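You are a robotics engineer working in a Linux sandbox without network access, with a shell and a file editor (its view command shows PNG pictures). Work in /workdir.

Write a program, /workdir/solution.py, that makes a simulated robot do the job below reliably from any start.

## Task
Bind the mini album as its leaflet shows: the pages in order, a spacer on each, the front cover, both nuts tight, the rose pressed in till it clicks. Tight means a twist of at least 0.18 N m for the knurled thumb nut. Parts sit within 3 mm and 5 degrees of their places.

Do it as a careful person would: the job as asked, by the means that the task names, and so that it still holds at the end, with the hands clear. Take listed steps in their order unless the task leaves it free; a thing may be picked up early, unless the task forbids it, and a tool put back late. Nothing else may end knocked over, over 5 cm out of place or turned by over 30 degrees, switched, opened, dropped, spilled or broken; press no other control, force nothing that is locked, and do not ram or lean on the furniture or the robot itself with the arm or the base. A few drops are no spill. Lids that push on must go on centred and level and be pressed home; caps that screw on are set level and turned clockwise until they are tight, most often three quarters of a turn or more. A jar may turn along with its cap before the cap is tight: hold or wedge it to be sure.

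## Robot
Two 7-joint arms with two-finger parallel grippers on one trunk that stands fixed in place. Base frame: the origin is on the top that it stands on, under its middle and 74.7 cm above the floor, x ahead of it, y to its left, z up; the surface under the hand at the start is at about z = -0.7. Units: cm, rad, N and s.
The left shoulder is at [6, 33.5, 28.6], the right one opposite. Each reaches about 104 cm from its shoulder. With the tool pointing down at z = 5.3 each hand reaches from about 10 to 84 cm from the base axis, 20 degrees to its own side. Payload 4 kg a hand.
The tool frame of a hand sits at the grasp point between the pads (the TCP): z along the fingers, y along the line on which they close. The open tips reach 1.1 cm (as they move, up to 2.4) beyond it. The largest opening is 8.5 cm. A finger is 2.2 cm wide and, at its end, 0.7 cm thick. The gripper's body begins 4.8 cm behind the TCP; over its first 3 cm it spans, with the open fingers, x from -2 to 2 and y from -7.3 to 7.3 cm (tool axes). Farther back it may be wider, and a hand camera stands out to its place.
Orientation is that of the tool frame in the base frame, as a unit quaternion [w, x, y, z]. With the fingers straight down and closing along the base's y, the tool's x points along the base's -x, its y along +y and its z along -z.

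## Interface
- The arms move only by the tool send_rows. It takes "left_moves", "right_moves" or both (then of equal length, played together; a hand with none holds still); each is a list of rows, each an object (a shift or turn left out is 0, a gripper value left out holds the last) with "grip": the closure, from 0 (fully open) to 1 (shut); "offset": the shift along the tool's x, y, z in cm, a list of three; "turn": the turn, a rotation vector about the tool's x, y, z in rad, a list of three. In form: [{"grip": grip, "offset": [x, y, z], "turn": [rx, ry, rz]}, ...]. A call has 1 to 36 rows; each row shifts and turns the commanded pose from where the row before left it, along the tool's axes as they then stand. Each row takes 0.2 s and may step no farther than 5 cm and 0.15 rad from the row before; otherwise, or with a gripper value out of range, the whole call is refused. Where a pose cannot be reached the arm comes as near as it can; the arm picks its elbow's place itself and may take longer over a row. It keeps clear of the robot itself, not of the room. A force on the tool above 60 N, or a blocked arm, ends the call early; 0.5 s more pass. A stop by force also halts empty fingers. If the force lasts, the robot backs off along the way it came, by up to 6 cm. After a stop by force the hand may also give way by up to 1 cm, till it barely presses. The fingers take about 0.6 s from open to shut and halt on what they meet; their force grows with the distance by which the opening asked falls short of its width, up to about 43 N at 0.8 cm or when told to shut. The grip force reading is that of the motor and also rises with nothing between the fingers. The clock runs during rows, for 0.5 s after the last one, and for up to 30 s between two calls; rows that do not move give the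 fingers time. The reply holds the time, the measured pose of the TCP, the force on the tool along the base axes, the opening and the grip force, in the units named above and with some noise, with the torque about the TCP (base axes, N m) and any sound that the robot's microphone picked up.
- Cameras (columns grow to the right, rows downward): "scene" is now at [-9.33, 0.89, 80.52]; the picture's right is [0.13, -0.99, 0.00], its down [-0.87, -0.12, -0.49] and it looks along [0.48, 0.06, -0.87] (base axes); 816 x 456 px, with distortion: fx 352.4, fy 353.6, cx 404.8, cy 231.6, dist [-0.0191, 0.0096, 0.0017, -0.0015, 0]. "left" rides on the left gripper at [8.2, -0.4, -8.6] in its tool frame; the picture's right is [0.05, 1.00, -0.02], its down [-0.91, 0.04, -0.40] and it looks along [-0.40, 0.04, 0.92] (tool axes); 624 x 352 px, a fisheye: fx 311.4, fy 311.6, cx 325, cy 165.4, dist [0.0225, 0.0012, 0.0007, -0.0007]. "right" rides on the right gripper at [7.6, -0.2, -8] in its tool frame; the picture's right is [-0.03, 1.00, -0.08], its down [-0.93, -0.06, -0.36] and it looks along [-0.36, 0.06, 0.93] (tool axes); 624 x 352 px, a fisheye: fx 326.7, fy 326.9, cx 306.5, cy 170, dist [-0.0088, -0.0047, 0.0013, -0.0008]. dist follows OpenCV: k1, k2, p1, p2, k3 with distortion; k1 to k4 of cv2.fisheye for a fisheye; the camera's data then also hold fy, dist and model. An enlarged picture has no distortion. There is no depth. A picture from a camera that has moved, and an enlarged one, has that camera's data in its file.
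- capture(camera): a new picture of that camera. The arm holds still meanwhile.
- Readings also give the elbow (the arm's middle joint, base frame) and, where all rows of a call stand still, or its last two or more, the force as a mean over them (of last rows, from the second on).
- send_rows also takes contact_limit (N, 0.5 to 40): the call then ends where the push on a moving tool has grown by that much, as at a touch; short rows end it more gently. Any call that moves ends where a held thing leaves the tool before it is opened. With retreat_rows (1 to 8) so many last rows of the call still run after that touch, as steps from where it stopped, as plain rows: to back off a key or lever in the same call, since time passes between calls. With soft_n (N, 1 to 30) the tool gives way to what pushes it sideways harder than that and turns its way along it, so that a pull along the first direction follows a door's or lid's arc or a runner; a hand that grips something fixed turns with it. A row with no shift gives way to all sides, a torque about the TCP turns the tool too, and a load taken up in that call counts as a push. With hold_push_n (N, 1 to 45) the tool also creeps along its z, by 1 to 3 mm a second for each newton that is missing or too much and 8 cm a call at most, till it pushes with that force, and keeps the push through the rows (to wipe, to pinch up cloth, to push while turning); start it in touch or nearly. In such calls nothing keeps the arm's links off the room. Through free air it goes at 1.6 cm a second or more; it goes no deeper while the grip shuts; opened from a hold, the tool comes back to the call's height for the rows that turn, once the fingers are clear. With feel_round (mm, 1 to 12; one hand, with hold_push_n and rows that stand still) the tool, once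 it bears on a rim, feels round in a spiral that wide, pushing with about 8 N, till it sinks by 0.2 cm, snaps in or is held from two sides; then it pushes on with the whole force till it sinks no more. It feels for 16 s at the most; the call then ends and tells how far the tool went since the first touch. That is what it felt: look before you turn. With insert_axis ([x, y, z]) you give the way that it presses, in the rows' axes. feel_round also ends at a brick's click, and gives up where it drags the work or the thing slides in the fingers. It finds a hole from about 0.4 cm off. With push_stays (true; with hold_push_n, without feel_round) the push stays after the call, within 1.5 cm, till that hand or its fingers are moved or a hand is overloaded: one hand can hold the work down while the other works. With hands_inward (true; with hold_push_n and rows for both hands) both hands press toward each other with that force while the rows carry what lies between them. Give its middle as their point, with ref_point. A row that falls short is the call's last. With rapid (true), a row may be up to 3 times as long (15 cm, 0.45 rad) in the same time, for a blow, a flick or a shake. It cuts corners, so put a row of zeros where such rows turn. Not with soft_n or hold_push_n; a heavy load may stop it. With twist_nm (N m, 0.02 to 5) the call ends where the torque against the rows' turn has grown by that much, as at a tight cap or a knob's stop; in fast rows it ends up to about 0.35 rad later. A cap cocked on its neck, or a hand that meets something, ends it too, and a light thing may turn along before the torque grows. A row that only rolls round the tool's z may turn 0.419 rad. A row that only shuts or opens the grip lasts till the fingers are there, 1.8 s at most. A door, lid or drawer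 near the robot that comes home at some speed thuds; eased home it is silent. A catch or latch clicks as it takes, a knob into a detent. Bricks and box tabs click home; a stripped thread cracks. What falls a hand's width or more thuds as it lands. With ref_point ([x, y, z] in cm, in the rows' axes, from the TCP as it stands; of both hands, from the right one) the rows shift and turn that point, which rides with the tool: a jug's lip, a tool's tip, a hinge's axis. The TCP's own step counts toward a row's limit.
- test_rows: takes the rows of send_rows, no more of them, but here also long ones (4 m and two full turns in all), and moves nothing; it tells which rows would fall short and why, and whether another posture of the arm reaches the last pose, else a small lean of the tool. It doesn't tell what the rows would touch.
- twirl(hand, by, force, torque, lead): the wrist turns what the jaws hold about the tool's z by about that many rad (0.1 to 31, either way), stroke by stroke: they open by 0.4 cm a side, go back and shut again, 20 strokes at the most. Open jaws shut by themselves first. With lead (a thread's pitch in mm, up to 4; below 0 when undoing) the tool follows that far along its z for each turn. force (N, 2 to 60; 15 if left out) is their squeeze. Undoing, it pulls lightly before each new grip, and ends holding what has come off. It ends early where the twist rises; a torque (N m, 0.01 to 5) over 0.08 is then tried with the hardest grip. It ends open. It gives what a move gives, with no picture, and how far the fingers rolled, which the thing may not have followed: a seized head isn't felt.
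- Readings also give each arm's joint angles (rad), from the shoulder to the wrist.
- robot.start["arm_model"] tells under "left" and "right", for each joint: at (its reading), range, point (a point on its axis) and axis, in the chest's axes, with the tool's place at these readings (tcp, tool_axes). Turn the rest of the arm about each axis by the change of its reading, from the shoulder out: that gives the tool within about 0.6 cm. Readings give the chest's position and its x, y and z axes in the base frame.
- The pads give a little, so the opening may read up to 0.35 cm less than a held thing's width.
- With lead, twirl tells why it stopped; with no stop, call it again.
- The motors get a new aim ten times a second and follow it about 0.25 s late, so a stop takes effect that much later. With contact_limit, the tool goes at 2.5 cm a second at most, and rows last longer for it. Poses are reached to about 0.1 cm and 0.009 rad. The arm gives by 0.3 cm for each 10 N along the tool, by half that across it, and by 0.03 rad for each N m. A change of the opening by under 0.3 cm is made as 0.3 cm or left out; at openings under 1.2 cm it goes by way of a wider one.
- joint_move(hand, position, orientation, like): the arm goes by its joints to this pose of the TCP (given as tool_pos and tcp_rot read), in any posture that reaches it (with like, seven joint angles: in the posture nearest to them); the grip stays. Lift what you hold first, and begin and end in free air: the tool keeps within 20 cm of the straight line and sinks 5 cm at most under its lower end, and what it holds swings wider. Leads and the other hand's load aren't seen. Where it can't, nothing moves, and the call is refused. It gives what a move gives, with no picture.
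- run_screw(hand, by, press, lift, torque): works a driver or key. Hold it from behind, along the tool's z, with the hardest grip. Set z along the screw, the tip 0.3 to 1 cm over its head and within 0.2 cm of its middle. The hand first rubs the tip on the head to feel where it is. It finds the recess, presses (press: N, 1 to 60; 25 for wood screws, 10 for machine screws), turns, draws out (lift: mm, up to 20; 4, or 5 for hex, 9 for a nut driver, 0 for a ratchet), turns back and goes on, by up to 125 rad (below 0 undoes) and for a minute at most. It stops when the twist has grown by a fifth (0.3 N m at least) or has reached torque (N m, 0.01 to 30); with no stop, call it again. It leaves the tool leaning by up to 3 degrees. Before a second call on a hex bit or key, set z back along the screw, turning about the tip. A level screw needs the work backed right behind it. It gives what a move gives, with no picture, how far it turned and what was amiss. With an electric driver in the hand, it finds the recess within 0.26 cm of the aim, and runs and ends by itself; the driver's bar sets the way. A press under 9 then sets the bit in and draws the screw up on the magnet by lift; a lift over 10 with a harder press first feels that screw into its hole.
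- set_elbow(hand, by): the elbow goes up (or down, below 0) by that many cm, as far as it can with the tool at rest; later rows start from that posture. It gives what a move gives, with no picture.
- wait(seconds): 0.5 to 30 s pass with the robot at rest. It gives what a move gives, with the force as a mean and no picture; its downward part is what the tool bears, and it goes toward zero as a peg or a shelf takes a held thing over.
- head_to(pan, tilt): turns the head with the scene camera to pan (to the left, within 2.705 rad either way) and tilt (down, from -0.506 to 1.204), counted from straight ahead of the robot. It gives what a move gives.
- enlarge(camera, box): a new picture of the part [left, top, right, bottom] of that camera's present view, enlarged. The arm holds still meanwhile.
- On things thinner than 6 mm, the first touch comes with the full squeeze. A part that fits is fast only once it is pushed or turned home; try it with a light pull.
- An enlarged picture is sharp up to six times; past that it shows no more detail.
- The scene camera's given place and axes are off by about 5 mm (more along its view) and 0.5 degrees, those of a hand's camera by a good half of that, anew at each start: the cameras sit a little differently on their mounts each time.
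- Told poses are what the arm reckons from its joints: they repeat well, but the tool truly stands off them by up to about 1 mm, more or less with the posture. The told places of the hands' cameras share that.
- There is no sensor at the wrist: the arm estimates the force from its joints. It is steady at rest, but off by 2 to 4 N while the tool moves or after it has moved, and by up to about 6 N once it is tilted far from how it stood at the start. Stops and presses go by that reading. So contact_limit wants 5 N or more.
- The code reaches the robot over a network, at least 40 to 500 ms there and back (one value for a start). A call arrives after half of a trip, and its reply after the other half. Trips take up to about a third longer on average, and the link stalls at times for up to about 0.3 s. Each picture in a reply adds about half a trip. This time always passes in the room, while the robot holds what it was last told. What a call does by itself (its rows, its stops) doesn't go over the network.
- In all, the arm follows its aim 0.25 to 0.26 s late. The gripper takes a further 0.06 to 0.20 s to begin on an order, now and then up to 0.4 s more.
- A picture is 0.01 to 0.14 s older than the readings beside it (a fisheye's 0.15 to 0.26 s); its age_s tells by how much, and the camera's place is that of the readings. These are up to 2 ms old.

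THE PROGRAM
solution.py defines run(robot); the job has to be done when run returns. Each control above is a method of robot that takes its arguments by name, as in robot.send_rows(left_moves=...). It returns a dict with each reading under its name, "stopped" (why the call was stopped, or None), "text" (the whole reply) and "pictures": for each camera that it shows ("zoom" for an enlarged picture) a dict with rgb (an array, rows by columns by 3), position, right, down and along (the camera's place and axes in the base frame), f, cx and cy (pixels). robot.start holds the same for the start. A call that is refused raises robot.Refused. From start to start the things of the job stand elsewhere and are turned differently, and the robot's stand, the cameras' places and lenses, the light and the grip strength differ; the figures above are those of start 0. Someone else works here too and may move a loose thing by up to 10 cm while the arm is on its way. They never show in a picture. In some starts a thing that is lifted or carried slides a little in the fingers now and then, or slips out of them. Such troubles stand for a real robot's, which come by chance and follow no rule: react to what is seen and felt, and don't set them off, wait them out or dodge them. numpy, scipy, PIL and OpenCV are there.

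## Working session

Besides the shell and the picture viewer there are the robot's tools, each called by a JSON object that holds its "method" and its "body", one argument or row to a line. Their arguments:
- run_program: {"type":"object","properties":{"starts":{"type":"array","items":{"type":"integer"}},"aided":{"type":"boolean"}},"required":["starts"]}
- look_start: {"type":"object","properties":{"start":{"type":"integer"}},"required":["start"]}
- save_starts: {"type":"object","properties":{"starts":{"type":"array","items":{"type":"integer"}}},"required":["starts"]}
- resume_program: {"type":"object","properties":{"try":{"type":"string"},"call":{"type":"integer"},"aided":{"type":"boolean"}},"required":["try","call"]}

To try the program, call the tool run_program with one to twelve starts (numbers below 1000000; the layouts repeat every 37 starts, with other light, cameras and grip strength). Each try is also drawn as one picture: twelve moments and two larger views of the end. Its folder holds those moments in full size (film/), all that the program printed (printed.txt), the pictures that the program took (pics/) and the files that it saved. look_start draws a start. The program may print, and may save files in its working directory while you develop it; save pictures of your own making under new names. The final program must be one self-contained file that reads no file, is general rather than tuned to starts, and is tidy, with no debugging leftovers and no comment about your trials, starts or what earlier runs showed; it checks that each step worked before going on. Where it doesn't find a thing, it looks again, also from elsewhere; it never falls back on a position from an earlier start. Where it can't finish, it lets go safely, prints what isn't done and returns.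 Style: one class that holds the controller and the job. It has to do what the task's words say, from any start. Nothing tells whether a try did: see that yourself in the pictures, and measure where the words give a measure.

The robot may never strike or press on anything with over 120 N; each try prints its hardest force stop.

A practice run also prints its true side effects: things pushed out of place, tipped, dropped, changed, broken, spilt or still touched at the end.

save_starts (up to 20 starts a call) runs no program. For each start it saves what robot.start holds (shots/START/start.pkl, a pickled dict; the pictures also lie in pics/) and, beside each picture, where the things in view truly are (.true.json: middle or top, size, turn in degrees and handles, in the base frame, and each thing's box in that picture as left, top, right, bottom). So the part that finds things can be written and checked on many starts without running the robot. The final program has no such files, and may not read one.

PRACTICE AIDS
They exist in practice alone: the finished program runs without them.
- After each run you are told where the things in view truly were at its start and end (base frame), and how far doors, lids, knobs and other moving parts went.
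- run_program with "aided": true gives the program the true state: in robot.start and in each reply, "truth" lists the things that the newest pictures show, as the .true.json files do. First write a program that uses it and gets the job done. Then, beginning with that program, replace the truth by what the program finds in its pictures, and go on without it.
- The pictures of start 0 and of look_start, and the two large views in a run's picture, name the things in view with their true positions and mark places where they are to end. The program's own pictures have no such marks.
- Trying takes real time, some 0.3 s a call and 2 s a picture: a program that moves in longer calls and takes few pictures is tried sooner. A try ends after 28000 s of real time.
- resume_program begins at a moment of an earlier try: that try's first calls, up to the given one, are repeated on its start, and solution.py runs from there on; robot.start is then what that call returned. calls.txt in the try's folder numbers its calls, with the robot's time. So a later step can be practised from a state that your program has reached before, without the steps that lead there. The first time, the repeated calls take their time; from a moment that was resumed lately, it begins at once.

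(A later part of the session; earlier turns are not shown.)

{"method": "run_program", "body": {
  "starts": [228,170,171,172,173,174,175,176],
  "aided": true
}}

```text
start 228: the program ran to its end; ended at 2852 s after 1547 calls; force stops 0; side effects: none; picture: runs/035_start228/film.png
truly, at the start (base frame, cm): red album page middle [34.0, 39.2, 1.1], turned -99.0 degrees; spine spacer middle [38.4, -27.8, 0.3], turned -90.0 degrees; orange album page middle [44.8, 21.2, 1.1], turned -99.0 degrees; spine spacer middle [37.1, -31.2, 0.3], turned 90.0 degrees; green album page middle [39.3, -15.6, 1.1], turned -99.0 degrees; spine spacer middle [35.7, -36.0, 0.3], turned -100.0 degrees; blue album page middle [47.2, 37.2, 1.1], turned -99.0 degrees; spine spacer middle [24.0, -26.0, 0.3], turned 85.0 degrees; purple album page middle [31.6, 23.2, 1.1], turned -99.0 degrees; spine spacer middle [21.9, -30.6, 0.3], turned -109.0 degrees; album front cover middle [26.8, -13.4, 1.2], turned -93.0 degrees; knurled thumb nut middle [24.9, -37.5, 0.4], turned -96.0 degrees; knurled thumb nut middle [21.1, -35.5, 0.4], turned -130.0 degrees; resin rose middle [45.9, 9.0, 0.8], turned -99.0 degrees; light box leaflet middle [58.4, -22.4, 11.5], turned -99.0 degrees; album leaflet middle [65.0, 23.3, 11.5], turned -98.0 degrees
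truly, at the end (base frame, cm): red album page middle [33.7, 4.1, 0.7], turned -99.0 degrees; spine spacer middle [34.4, 9.4, 1.8], turned -99.0 degrees; orange album page middle [33.6, 4.1, 1.7], turned -99.0 degrees; spine spacer middle [34.4, 9.4, 4.9], turned 81.0 degrees; green album page middle [33.7, 4.1, 2.7], turned -99.0 degrees; spine spacer middle [34.5, 9.4, 3.8], turned -98.0 degrees; blue album page middle [33.6, 4.1, 3.7], turned -99.0 degrees; spine spacer middle [34.4, 9.4, 0.8], turned 82.0 degrees; purple album page middle [33.6, 4.1, 4.7], turned -99.0 degrees; spine spacer middle [34.4, 9.4, 2.8], turned -99.0 degrees; album front cover middle [33.6, 4.1, 5.9], turned -99.0 degrees; knurled thumb nut middle [37.7, 8.9, 6.2], turned 41.0 degrees; knurled thumb nut middle [31.1, 9.9, 6.2], turned -84.0 degrees; resin rose middle [32.7, 2.9, 6.7], turned -30.0 degrees
Trying again: joint_move was refused: it found no way there; nothing moved.
Trying again: the spacer has slipped out of the fingers.
Trying again: the purple page has slipped out of the fingers.
Trying again: the front cover has slipped out of the fingers.
Trying again: the nut is no longer where it was.
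Trying again: the nut has slipped out of the fingers.
Trying again: the nut has slipped out of the fingers.
Trying again: the nut has slipped out of the fingers.
Trying again: the nut has slipped out of the fingers.
Trying again: the nut has slipped out of the fingers.
Trying again: the fingers met something beside the upturned nut.
Trying again: no nut is to be seen within reach.
Trying again: no nut is to be seen within reach.
Trying again: no nut is to be seen within reach.
Trying again: no nut is to be seen within reach.
Trying again: the rose has slipped out of the fingers.
Trying again: the rose has slipped out of the fingers.

start 170: the program ran to its end; ended at 1971 s after 1096 calls; force stops 0; side effects: none; picture: runs/035_start170/film.png
truly, at the start (base frame, cm): red album page middle [29.9, 44.9, 1.3], turned -93.0 degrees; spine spacer middle [39.3, -19.4, 0.5], turned 81.0 degrees; orange album page middle [42.5, 27.7, 1.3], turned -93.0 degrees; spine spacer middle [39.0, -25.7, 0.5], turned -103.0 degrees; green album page middle [40.3, -10.0, 1.3], turned -93.0 degrees; spine spacer middle [37.3, -31.8, 0.5], turned 110.0 degrees; blue album page middle [43.4, 44.1, 1.3], turned -93.0 degrees; spine spacer middle [27.3, -20.8, 0.5], turned -81.0 degrees; purple album page middle [29.0, 28.5, 1.3], turned -93.0 degrees; spine spacer middle [25.8, -26.1, 0.5], turned 87.0 degrees; album front cover middle [27.8, -9.4, 1.4], turned -98.0 degrees; knurled thumb nut middle [29.3, -33.4, 0.6], turned -167.0 degrees; knurled thumb nut middle [20.9, -30.6, 0.6], turned -95.0 degrees; resin rose middle [44.7, 15.4, 1.0], turned -93.0 degrees; album leaflet middle [61.9, 31.6, 11.7], turned -94.0 degrees; light box leaflet middle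 [59.8, -14.8, 11.7], turned -93.0 degrees
truly, at the end (base frame, cm): red album page middle [32.7, 9.3, 0.9], turned -93.0 degrees; spine spacer middle [33.1, 14.8, 1.0], turned 87.0 degrees; orange album page middle [32.7, 9.3, 1.9], turned -93.0 degrees; spine spacer middle [33.1, 14.7, 3.1], turned -93.0 degrees; green album page middle [32.7, 9.3, 3.0], turned -93.0 degrees; spine spacer middle [33.1, 14.7, 5.1], turned 87.0 degrees; blue album page middle [32.8, 9.3, 4.0], turned -93.0 degrees; spine spacer middle [33.1, 14.8, 2.0], turned -93.0 degrees; purple album page middle [32.8, 9.3, 5.0], turned -93.0 degrees; spine spacer middle [33.1, 14.7, 4.1], turned 87.0 degrees; album front cover middle [32.8, 9.3, 6.2], turned -93.0 degrees; knurled thumb nut middle [29.7, 15.0, 6.5], turned -145.0 degrees; knurled thumb nut middle [36.4, 14.5, 6.5], turned 180.0 degrees; resin rose middle [31.9, 8.0, 7.0], turned -97.0 degrees
Trying again: the orange page has slipped out of the fingers.
Trying again: the spacer has slipped out of the fingers.
Trying again: the spacer has slipped out of the fingers.
Trying again: the fingers met something beside the spacer.
Trying again: the blue page has slipped out of the fingers.
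Trying again: the spacer has slipped out of the fingers.
Trying again: the purple page has slipped out of the fingers.
Trying again: the spacer has slipped out of the fingers.
Trying again: the nut has slipped out of the fingers.
Trying again: the nut has slipped out of the fingers.
Trying again: the nut has slipped out of the fingers.
Trying again: the nut has slipped out of the fingers.
Trying again: the rose has slipped out of the fingers.
Trying again: the rose has slipped out of the fingers.

start 171: the program ran to its end; ended at 3166 s after 1674 calls; force stops 0; side effects: none; picture: runs/035_start171/film.png
truly, at the start (base frame, cm): red album page middle [26.3, 31.8, 1.1], turned -84.0 degrees; spine spacer middle [46.3, -31.9, 0.3], turned -95.0 degrees; orange album page middle [41.0, 17.2, 1.1], turned -84.0 degrees; spine spacer middle [46.3, -36.8, 0.3], turned 103.0 degrees; green album page middle [44.6, -19.3, 1.1], turned -84.0 degrees; spine spacer middle [47.6, -40.5, 0.3], turned -70.0 degrees; blue album page middle [39.4, 33.1, 1.1], turned -84.0 degrees; spine spacer middle [31.8, -32.3, 0.3], turned 95.0 degrees; purple album page middle [27.9, 15.9, 1.1], turned -84.0 degrees; spine spacer middle [34.1, -37.5, 0.3], turned 104.0 degrees; album front cover middle [31.7, -19.6, 1.2], turned -81.0 degrees; knurled thumb nut middle [36.4, -40.6, 0.4], turned 85.0 degrees; knurled thumb nut middle [26.9, -45.1, 0.4], turned 107.0 degrees; resin rose middle [45.0, 5.8, 0.8], turned -84.0 degrees; album leaflet middle [59.7, 22.5, 11.9], turned -83.0 degrees; album work board middle [36.2, -1.7, -0.1], turned -84.0 degrees
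truly, at the end (base frame, cm): red album page middle [34.4, -1.9, 0.7], turned -85.0 degrees; spine spacer middle [33.9, 3.4, 2.8], turned 95.0 degrees; orange album page middle [34.4, -1.8, 1.7], turned -85.0 degrees; spine spacer middle [33.9, 3.4, 3.8], turned 95.0 degrees; green album page middle [34.4, -1.9, 2.7], turned -85.0 degrees; spine spacer middle [33.8, 3.4, 4.9], turned 95.0 degrees; blue album page middle [34.4, -1.9, 3.7], turned -85.0 degrees; spine spacer middle [33.9, 3.4, 0.8], turned 95.0 degrees; purple album page middle [34.4, -1.9, 4.7], turned -85.0 degrees; spine spacer middle [33.9, 3.4, 1.8], turned 95.0 degrees; album front cover middle [34.3, -1.9, 5.9], turned -85.0 degrees; knurled thumb nut middle [35.2, -1.1, 6.4], turned 75.0 degrees; knurled thumb nut middle [30.6, 3.1, 6.1], turned -88.0 degrees; resin rose middle [45.0, 5.8, 0.8], turned -84.0 degrees
Trying again: the spacer has slipped out of the fingers.
Trying again: the spacer has slipped out of the fingers.
Trying again: the green page has slipped out of the fingers.
Trying again: the blue page has slipped out of the fingers.
Trying again: the purple page has slipped out of the fingers.
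Trying again: the spacer has slipped out of the fingers.
Trying again: the front cover has slipped out of the fingers.
Trying again: the nut is no longer where it was.
Trying again: the nut has slipped out of the fingers.
Trying again: the nut has slipped out of the fingers.
Trying again: no nut is to be seen within reach.
Trying again: no nut is to be seen within reach.
Trying again: no nut is to be seen within reach.
Trying again: no nut is to be seen within reach.
Trying again: no nut is to be seen within reach.
Trying again: no nut is to be seen within reach.
Trying again: no nut is to be seen within reach.
Trying again: no nut is to be seen within reach.
Trying again: no nut is to be seen within reach.
Trying again: no nut is to be seen within reach.
Trying again: no nut is to be seen within reach.
Trying again: no nut is to be seen within reach.
Trying again: no nut is to be seen within reach.
Trying again: no nut is to be seen within reach.
GIVING UP no nut is to be seen within reach

start 172: the program ran to its end; ended at 1692 s after 904 calls; force stops 0; side effects: none; picture: runs/035_start172/film.png
truly, at the start (base frame, cm): red album page middle [25.9, 43.3, 1.0], turned -87.0 degrees; spine spacer middle [40.8, -19.3, 0.2], turned 96.0 degrees; orange album page middle [39.9, 27.8, 1.0], turned -87.0 degrees; spine spacer middle [41.4, -26.5, 0.2], turned 82.0 degrees; green album page middle [41.6, -9.1, 1.0], turned -87.0 degrees; spine spacer middle [44.2, -30.7, 0.2], turned -103.0 degrees; blue album page middle [39.1, 43.9, 1.0], turned -87.0 degrees; spine spacer middle [28.8, -21.6, 0.2], turned 96.0 degrees; purple album page middle [26.6, 27.2, 1.0], turned -87.0 degrees; spine spacer middle [29.1, -26.3, 0.2], turned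 93.0 degrees; album front cover middle [28.6, -8.6, 1.1], turned -89.0 degrees; knurled thumb nut middle [32.9, -30.7, 0.3], turned -126.0 degrees; knurled thumb nut middle [26.4, -32.8, 0.3], turned -95.0 degrees; resin rose middle [43.3, 16.1, 0.7], turned -87.0 degrees; light box leaflet middle [61.7, -12.2, 12.4], turned -87.0 degrees; album leaflet middle [59.6, 35.7, 12.4], turned -88.0 degrees
truly, at the end (base frame, cm): red album page middle [32.2, 9.0, 0.6], turned -87.0 degrees; spine spacer middle [40.8, -19.3, 0.2], turned 96.0 degrees; orange album page middle [36.8, 15.0, 4.3], turned -97.0 degrees; spine spacer middle [41.4, -26.5, 0.2], turned 82.0 degrees; green album page middle [41.6, -9.1, 1.0], turned -87.0 degrees; spine spacer middle [44.2, -30.7, 0.2], turned -103.0 degrees; blue album page middle [39.1, 43.9, 1.0], turned -87.0 degrees; spine spacer middle [31.9, 14.3, 0.7], turned 93.0 degrees; purple album page middle [26.6, 27.2, 1.0], turned -87.0 degrees; spine spacer middle [29.1, -26.3, 0.2], turned 93.0 degrees; album front cover middle [28.6, -8.6, 1.1], turned -89.0 degrees; knurled thumb nut middle [32.9, -30.7, 0.3], turned -126.0 degrees; knurled thumb nut middle [26.4, -32.8, 0.3], turned -95.0 degrees; resin rose middle [43.3, 16.1, 0.7], turned -87.0 degrees
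Trying again: the spacer has slipped out of the fingers.
Trying again: the orange page has slipped out of the fingers.
Trying again: no orange page is to be seen within reach.
Trying again: no orange page is to be seen within reach.
Trying again: no orange page is to be seen within reach.
Trying again: no orange page is to be seen within reach.
Trying again: no orange page is to be seen within reach.
Trying again: no orange page is to be seen within reach.
Trying again: no orange page is to be seen within reach.
Trying again: no orange page is to be seen within reach.
Trying again: no orange page is to be seen within reach.
Trying again: no orange page is to be seen within reach.
GIVING UP no orange page is to be seen within reach

start 173: the program ran to its end; ended at 1905 s after 1068 calls; force stops 0; side effects: none; picture: runs/035_start173/film.png
truly, at the start (base frame, cm): red album page middle [22.2, 31.3, 1.4], turned -80.0 degrees; spine spacer middle [47.0, -30.6, 0.5], turned 99.0 degrees; orange album page middle [38.0, 18.0, 1.4], turned -80.0 degrees; spine spacer middle [47.6, -35.1, 0.5], turned 104.0 degrees; green album page middle [44.5, -17.8, 1.4], turned -80.0 degrees; spine spacer middle [48.4, -39.9, 0.5], turned 115.0 degrees; blue album page middle [35.1, 33.7, 1.4], turned -80.0 degrees; spine spacer middle [33.5, -32.1, 0.5], turned 99.0 degrees; purple album page middle [25.1, 15.7, 1.4], turned -80.0 degrees; spine spacer middle [33.2, -36.8, 0.5], turned 93.0 degrees; album front cover middle [31.9, -19.6, 1.5], turned -81.0 degrees; knurled thumb nut middle [39.6, -39.9, 0.7], turned 44.0 degrees; knurled thumb nut middle [33.0, -41.0, 0.7], turned 61.0 degrees; resin rose middle [42.8, 7.1, 1.0], turned -80.0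 degrees; album leaflet middle [55.0, 30.4, 12.4], turned -80.0 degrees; album work board middle [34.8, -1.1, 0.1], turned -80.0 degrees
truly, at the end (base frame, cm): red album page middle [32.9, -1.4, 0.9], turned -80.0 degrees; spine spacer middle [47.0, -30.6, 0.5], turned 99.0 degrees; orange album page middle [39.7, 4.6, 4.0], turned -79.0 degrees; spine spacer middle [47.6, -35.1, 0.5], turned 104.0 degrees; green album page middle [44.5, -17.8, 1.4], turned -80.0 degrees; spine spacer middle [48.4, -39.9, 0.5], turned 115.0 degrees; blue album page middle [35.1, 33.7, 1.4], turned -80.0 degrees; spine spacer middle [31.8, 3.7, 7.3], turned 100.0 degrees; purple album page middle [25.1, 15.7, 1.4], turned -80.0 degrees; spine spacer middle [33.2, -36.8, 0.5], turned 93.0 degrees; album front cover middle [31.9, -19.6, 1.5], turned -81.0 degrees; knurled thumb nut middle [39.6, -39.9, 0.7], turned 44.0 degrees; knurled thumb nut middle [33.0, -41.0, 0.7], turned 61.0 degrees; resin rose middle [44.1, 6.6, 1.0], turned -80.0 degrees
Trying again: the spacer has slipped out of the fingers.
Trying again: the orange page has slipped out of the fingers.
Trying again: no orange page is to be seen within reach.
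Trying again: the orange page isn't on the posts.
Trying again: no orange page is to be seen within reach.
Trying again: no orange page is to be seen within reach.
Trying again: no orange page is to be seen within reach.
Trying again: no orange page is to be seen within reach.
Trying again: no orange page is to be seen within reach.
Trying again: no orange page is to be seen within reach.
Trying again: no orange page is to be seen within reach.
Trying again: no orange page is to be seen within reach.
GIVING UP no orange page is to be seen within reach

start 174: the program ran to its end; ended at 1560 s after 939 calls; force stops 0; side effects: none; picture: runs/035_start174/film.png
truly, at the start (base frame, cm): red album page middle [31.6, 46.8, 1.7], turned -92.0 degrees; spine spacer middle [41.5, -20.1, 0.8], turned 76.0 degrees; orange album page middle [44.5, 30.0, 1.7], turned -92.0 degrees; spine spacer middle [42.1, -24.9, 0.8], turned -95.0 degrees; green album page middle [43.1, -7.5, 1.7], turned -92.0 degrees; spine spacer middle [40.4, -30.4, 0.8], turned -79.0 degrees; blue album page middle [45.1, 46.3, 1.7], turned -92.0 degrees; spine spacer middle [29.0, -19.3, 0.8], turned 77.0 degrees; purple album page middle [31.0, 30.5, 1.7], turned -92.0 degrees; spine spacer middle [29.7, -24.2, 0.8], turned -85.0 degrees; album front cover middle [29.6, -7.8, 1.8], turned -91.0 degrees; knurled thumb nut middle [30.9, -29.8, 1.0], turned 80.0 degrees; knurled thumb nut middle [23.6, -29.0, 1.0], turned 53.0 degrees; resin rose middle [46.9, 17.9, 1.4], turned -92.0 degrees; light box leaflet middle [62.8, -12.0, 13.4], turned -92.0 degrees; album leaflet middle [63.9, 37.8, 13.4], turned -91.0 degrees
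truly, at the end (base frame, cm): red album page middle [35.2, 11.5, 1.3], turned -92.0 degrees; spine spacer middle [35.4, 17.0, 2.4], turned 88.0 degrees; orange album page middle [35.2, 11.5, 2.2], turned -92.0 degrees; spine spacer middle [35.5, 16.9, 4.4], turned -92.0 degrees; green album page middle [35.2, 11.5, 3.3], turned -92.0 degrees; spine spacer middle [35.4, 16.9, 5.5], turned 88.0 degrees; blue album page middle [35.2, 11.6, 4.3], turned -92.0 degrees; spine spacer middle [35.4, 16.9, 1.4], turned 88.0 degrees; purple album page middle [35.2, 11.5, 5.3], turned -92.0 degrees; spine spacer middle [35.4, 16.9, 3.4], turned -92.0 degrees; album front cover middle [35.2, 11.5, 6.5], turned -92.0 degrees; knurled thumb nut middle [32.0, 17.1, 6.8], turned 125.0 degrees; knurled thumb nut middle [38.8, 16.8, 6.8], turned 38.0 degrees; resin rose middle [34.4, 10.2, 7.4], turned -101.0 degrees
Trying again: the red page has slipped out of the fingers.
Trying again: the orange page has slipped out of the fingers.
Trying again: the purple page has slipped out of the fingers.
Trying again: the spacer has slipped out of the fingers.
Trying again: the nut has slipped out of the fingers.
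Trying again: the nut has slipped out of the fingers.
Trying again: the nut has slipped out of the fingers.
Trying again: the nut has slipped out of the fingers.
Trying again: the rose has slipped out of the fingers.
Trying again: the rose has slipped out of the fingers.
Trying again: no rose is to be seen within reach.

start 175: the program ran to its end; ended at 1798 s after 1036 calls; force stops 0; side effects: none; picture: runs/035_start175/film.png
truly, at the start (base frame, cm): red album page middle [23.0, 27.0, 1.4], turned -85.0 degrees; spine spacer middle [43.6, -35.0, 0.6], turned 89.0 degrees; orange album page middle [37.6, 12.3, 1.4], turned -85.0 degrees; spine spacer middle [43.5, -40.4, 0.6], turned 97.0 degrees; green album page middle [40.9, -24.2, 1.4], turned -85.0 degrees; spine spacer middle [42.1, -47.6, 0.6], turned -60.0 degrees; blue album page middle [36.1, 28.2, 1.4], turned -85.0 degrees; spine spacer middle [29.6, -36.5, 0.6], turned 94.0 degrees; purple album page middle [24.4, 11.1, 1.4], turned -85.0 degrees; spine spacer middle [29.0, -42.7, 0.6], turned -95.0 degrees; album front cover middle [28.8, -24.6, 1.5], turned -85.0 degrees; knurled thumb nut middle [34.4, -48.6, 0.7], turned 52.0 degrees; knurled thumb nut middle [24.3, -46.3, 0.7], turned 134.0 degrees; resin rose middle [41.4, 0.8, 1.1], turned -85.0 degrees; album back cover middle [30.8, -6.8, 3.5], turned -85.0 degrees; album work board middle [32.7, -6.6, 0.1], turned -85.0 degrees
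truly, at the end (base frame, cm): red album page middle [30.7, -6.7, 1.0], turned -86.0 degrees; spine spacer middle [30.3, -1.6, 1.1], turned 95.0 degrees; orange album page middle [30.8, -6.8, 1.9], turned -85.0 degrees; spine spacer middle [30.4, -1.5, 2.0], turned 95.0 degrees; green album page middle [30.8, -6.7, 2.9], turned -85.0 degrees; spine spacer middle [30.3, -1.5, 4.0], turned 95.0 degrees; blue album page middle [30.8, -6.7, 4.0], turned -85.0 degrees; spine spacer middle [30.4, -1.5, 5.1], turned -86.0 degrees; purple album page middle [30.8, -6.8, 5.0], turned -86.0 degrees; spine spacer middle [30.4, -1.5, 3.0], turned -85.0 degrees; album front cover middle [30.7, -6.8, 6.1], turned -86.0 degrees; knurled thumb nut middle [27.1, -1.8, 6.4], turned 159.0 degrees; knurled thumb nut middle [33.6, -1.2, 6.4], turned -63.0 degrees; resin rose middle [43.4, -35.1, 1.6], turned -136.0 degrees; light box leaflet middle [61.2, -26.6, 11.6], turned -85.0 degrees; album work board middle [32.7, -6.6, 0.1], turned -85.0 degrees
Trying again: the red page has slipped out of the fingers.
Trying again: the spacer has slipped out of the fingers.
Trying again: the spacer has slipped out of the fingers.
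Trying again: the green page has slipped out of the fingers.
Trying again: the purple page has slipped out of the fingers.
Trying again: the spacer has slipped out of the fingers.
Trying again: the front cover has slipped out of the fingers.
Trying again: the nut has slipped out of the fingers.
Trying again: the nut has slipped out of the fingers.
Trying again: the nut has slipped out of the fingers.
Trying again: the nut has slipped out of the fingers.
Trying again: the nut is no longer where it was.
Trying again: the rose has slipped out of the fingers.
Trying again: the rose has slipped out of the fingers.
Trying again: the right arm has no free way.
Trying again: the right arm has no free way.
Trying again: the right arm has no free way.
Trying again: the right arm has no free way.
Trying again: the right arm has no free way.
Trying again: the right arm has no free way.
Trying again: the right arm has no free way.
Trying again: the right arm has no free way.
Trying again: the right arm has no free way.
GIVING UP the right arm has no free way
The hand isn't clear yet: the right arm has no free way.
The hand isn't clear yet: the right arm has no free way.
The hand isn't clear yet: the right arm has no free way.

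start 176: the program ran to its end; ended at 3041 s after 1693 calls; force stops 0; side effects: none; picture: runs/035_start176/film.png
truly, at the start (base frame, cm): red album page middle [17.1, 47.9, 1.2], turned -82.0 degrees; spine spacer middle [40.6, -14.3, 0.3], turned 91.0 degrees; orange album page middle [32.9, 33.4, 1.2], turned -82.0 degrees; spine spacer middle [39.6, -21.2, 0.3], turned 100.0 degrees; green album page middle [38.3, -4.1, 1.2], turned -82.0 degrees; spine spacer middle [40.0, -27.8, 0.3], turned -73.0 degrees; blue album page middle [30.6, 49.8, 1.2], turned -82.0 degrees; spine spacer middle [24.7, -18.5, 0.3], turned 110.0 degrees; purple album page middle [19.5, 31.5, 1.2], turned -82.0 degrees; spine spacer middle [27.2, -22.9, 0.3], turned 98.0 degrees; album front cover middle [24.8, -6.0, 1.3], turned -82.0 degrees; knurled thumb nut middle [30.0, -27.0, 0.5], turned 76.0 degrees; knurled thumb nut middle [25.5, -28.9, 0.5], turned 46.0 degrees; resin rose middle [37.6, 21.8, 0.8], turned -82.0 degrees; light box leaflet middle [58.4, -4.8, 11.7], turned -82.0 degrees; album leaflet middle [51.5, 39.7, 11.7], turned -82.0 degrees
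truly, at the end (base frame, cm): red album page middle [27.0, 13.4, 0.8], turned -82.0 degrees; spine spacer middle [26.3, 18.8, 4.0], turned 98.0 degrees; orange album page middle [27.0, 13.4, 1.8], turned -82.0 degrees; spine spacer middle [26.2, 18.8, 0.8], turned 98.0 degrees; green album page middle [27.0, 13.4, 2.8], turned -82.0 degrees; spine spacer middle [26.2, 18.8, 5.0], turned -82.0 degrees; blue album page middle [27.0, 13.5, 3.9], turned -82.0 degrees; spine spacer middle [26.3, 18.8, 1.9], turned 98.0 degrees; purple album page middle [27.0, 13.4, 4.9], turned -82.0 degrees; spine spacer middle [26.3, 18.9, 2.9], turned 98.0 degrees; album front cover middle [27.1, 13.4, 6.0], turned -82.0 degrees; knurled thumb nut middle [22.9, 18.4, 6.4], turned -129.0 degrees; knurled thumb nut middle [29.6, 19.3, 6.4], turned -60.0 degrees; resin rose middle [26.5, 11.9, 6.9], turned -85.0 degrees
Trying again: the spacer has slipped out of the fingers.
Trying again: no spacer is to be seen within reach.
Trying again: no spacer is to be seen within reach.
Trying again: no spacer is to be seen within reach.
Trying again: no spacer is to be seen within reach.
Trying again: no spacer is to be seen within reach.
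Trying again: the orange page has slipped out of the fingers.
Trying again: the spacer has slipped out of the fingers.
Trying again: the green page has slipped out of the fingers.
Trying again: no green page is to be seen within reach.
Trying again: no green page is to be seen within reach.
Trying again: no green page is to be seen within reach.
Trying again: no green page is to be seen within reach.
Trying again: no green page is to be seen within reach.
Trying again: the fingers met something beside the spacer.
Trying again: the fingers met something beside the spacer.
Trying again: the fingers met something beside the spacer.
Trying again: the fingers met something beside the spacer.
Trying again: the spacer is no longer where it was.
Trying again: the spacer has slipped out of the fingers.
Trying again: the purple page has slipped out of the fingers.
Trying again: the nut has slipped out of the fingers.
Trying again: the nut has slipped out of the fingers.
Trying again: the nut has slipped out of the fingers.
Trying again: the nut has slipped out of the fingers.
Trying again: the rose has slipped out of the fingers.
Trying again: the rose has slipped out of the fingers.
```

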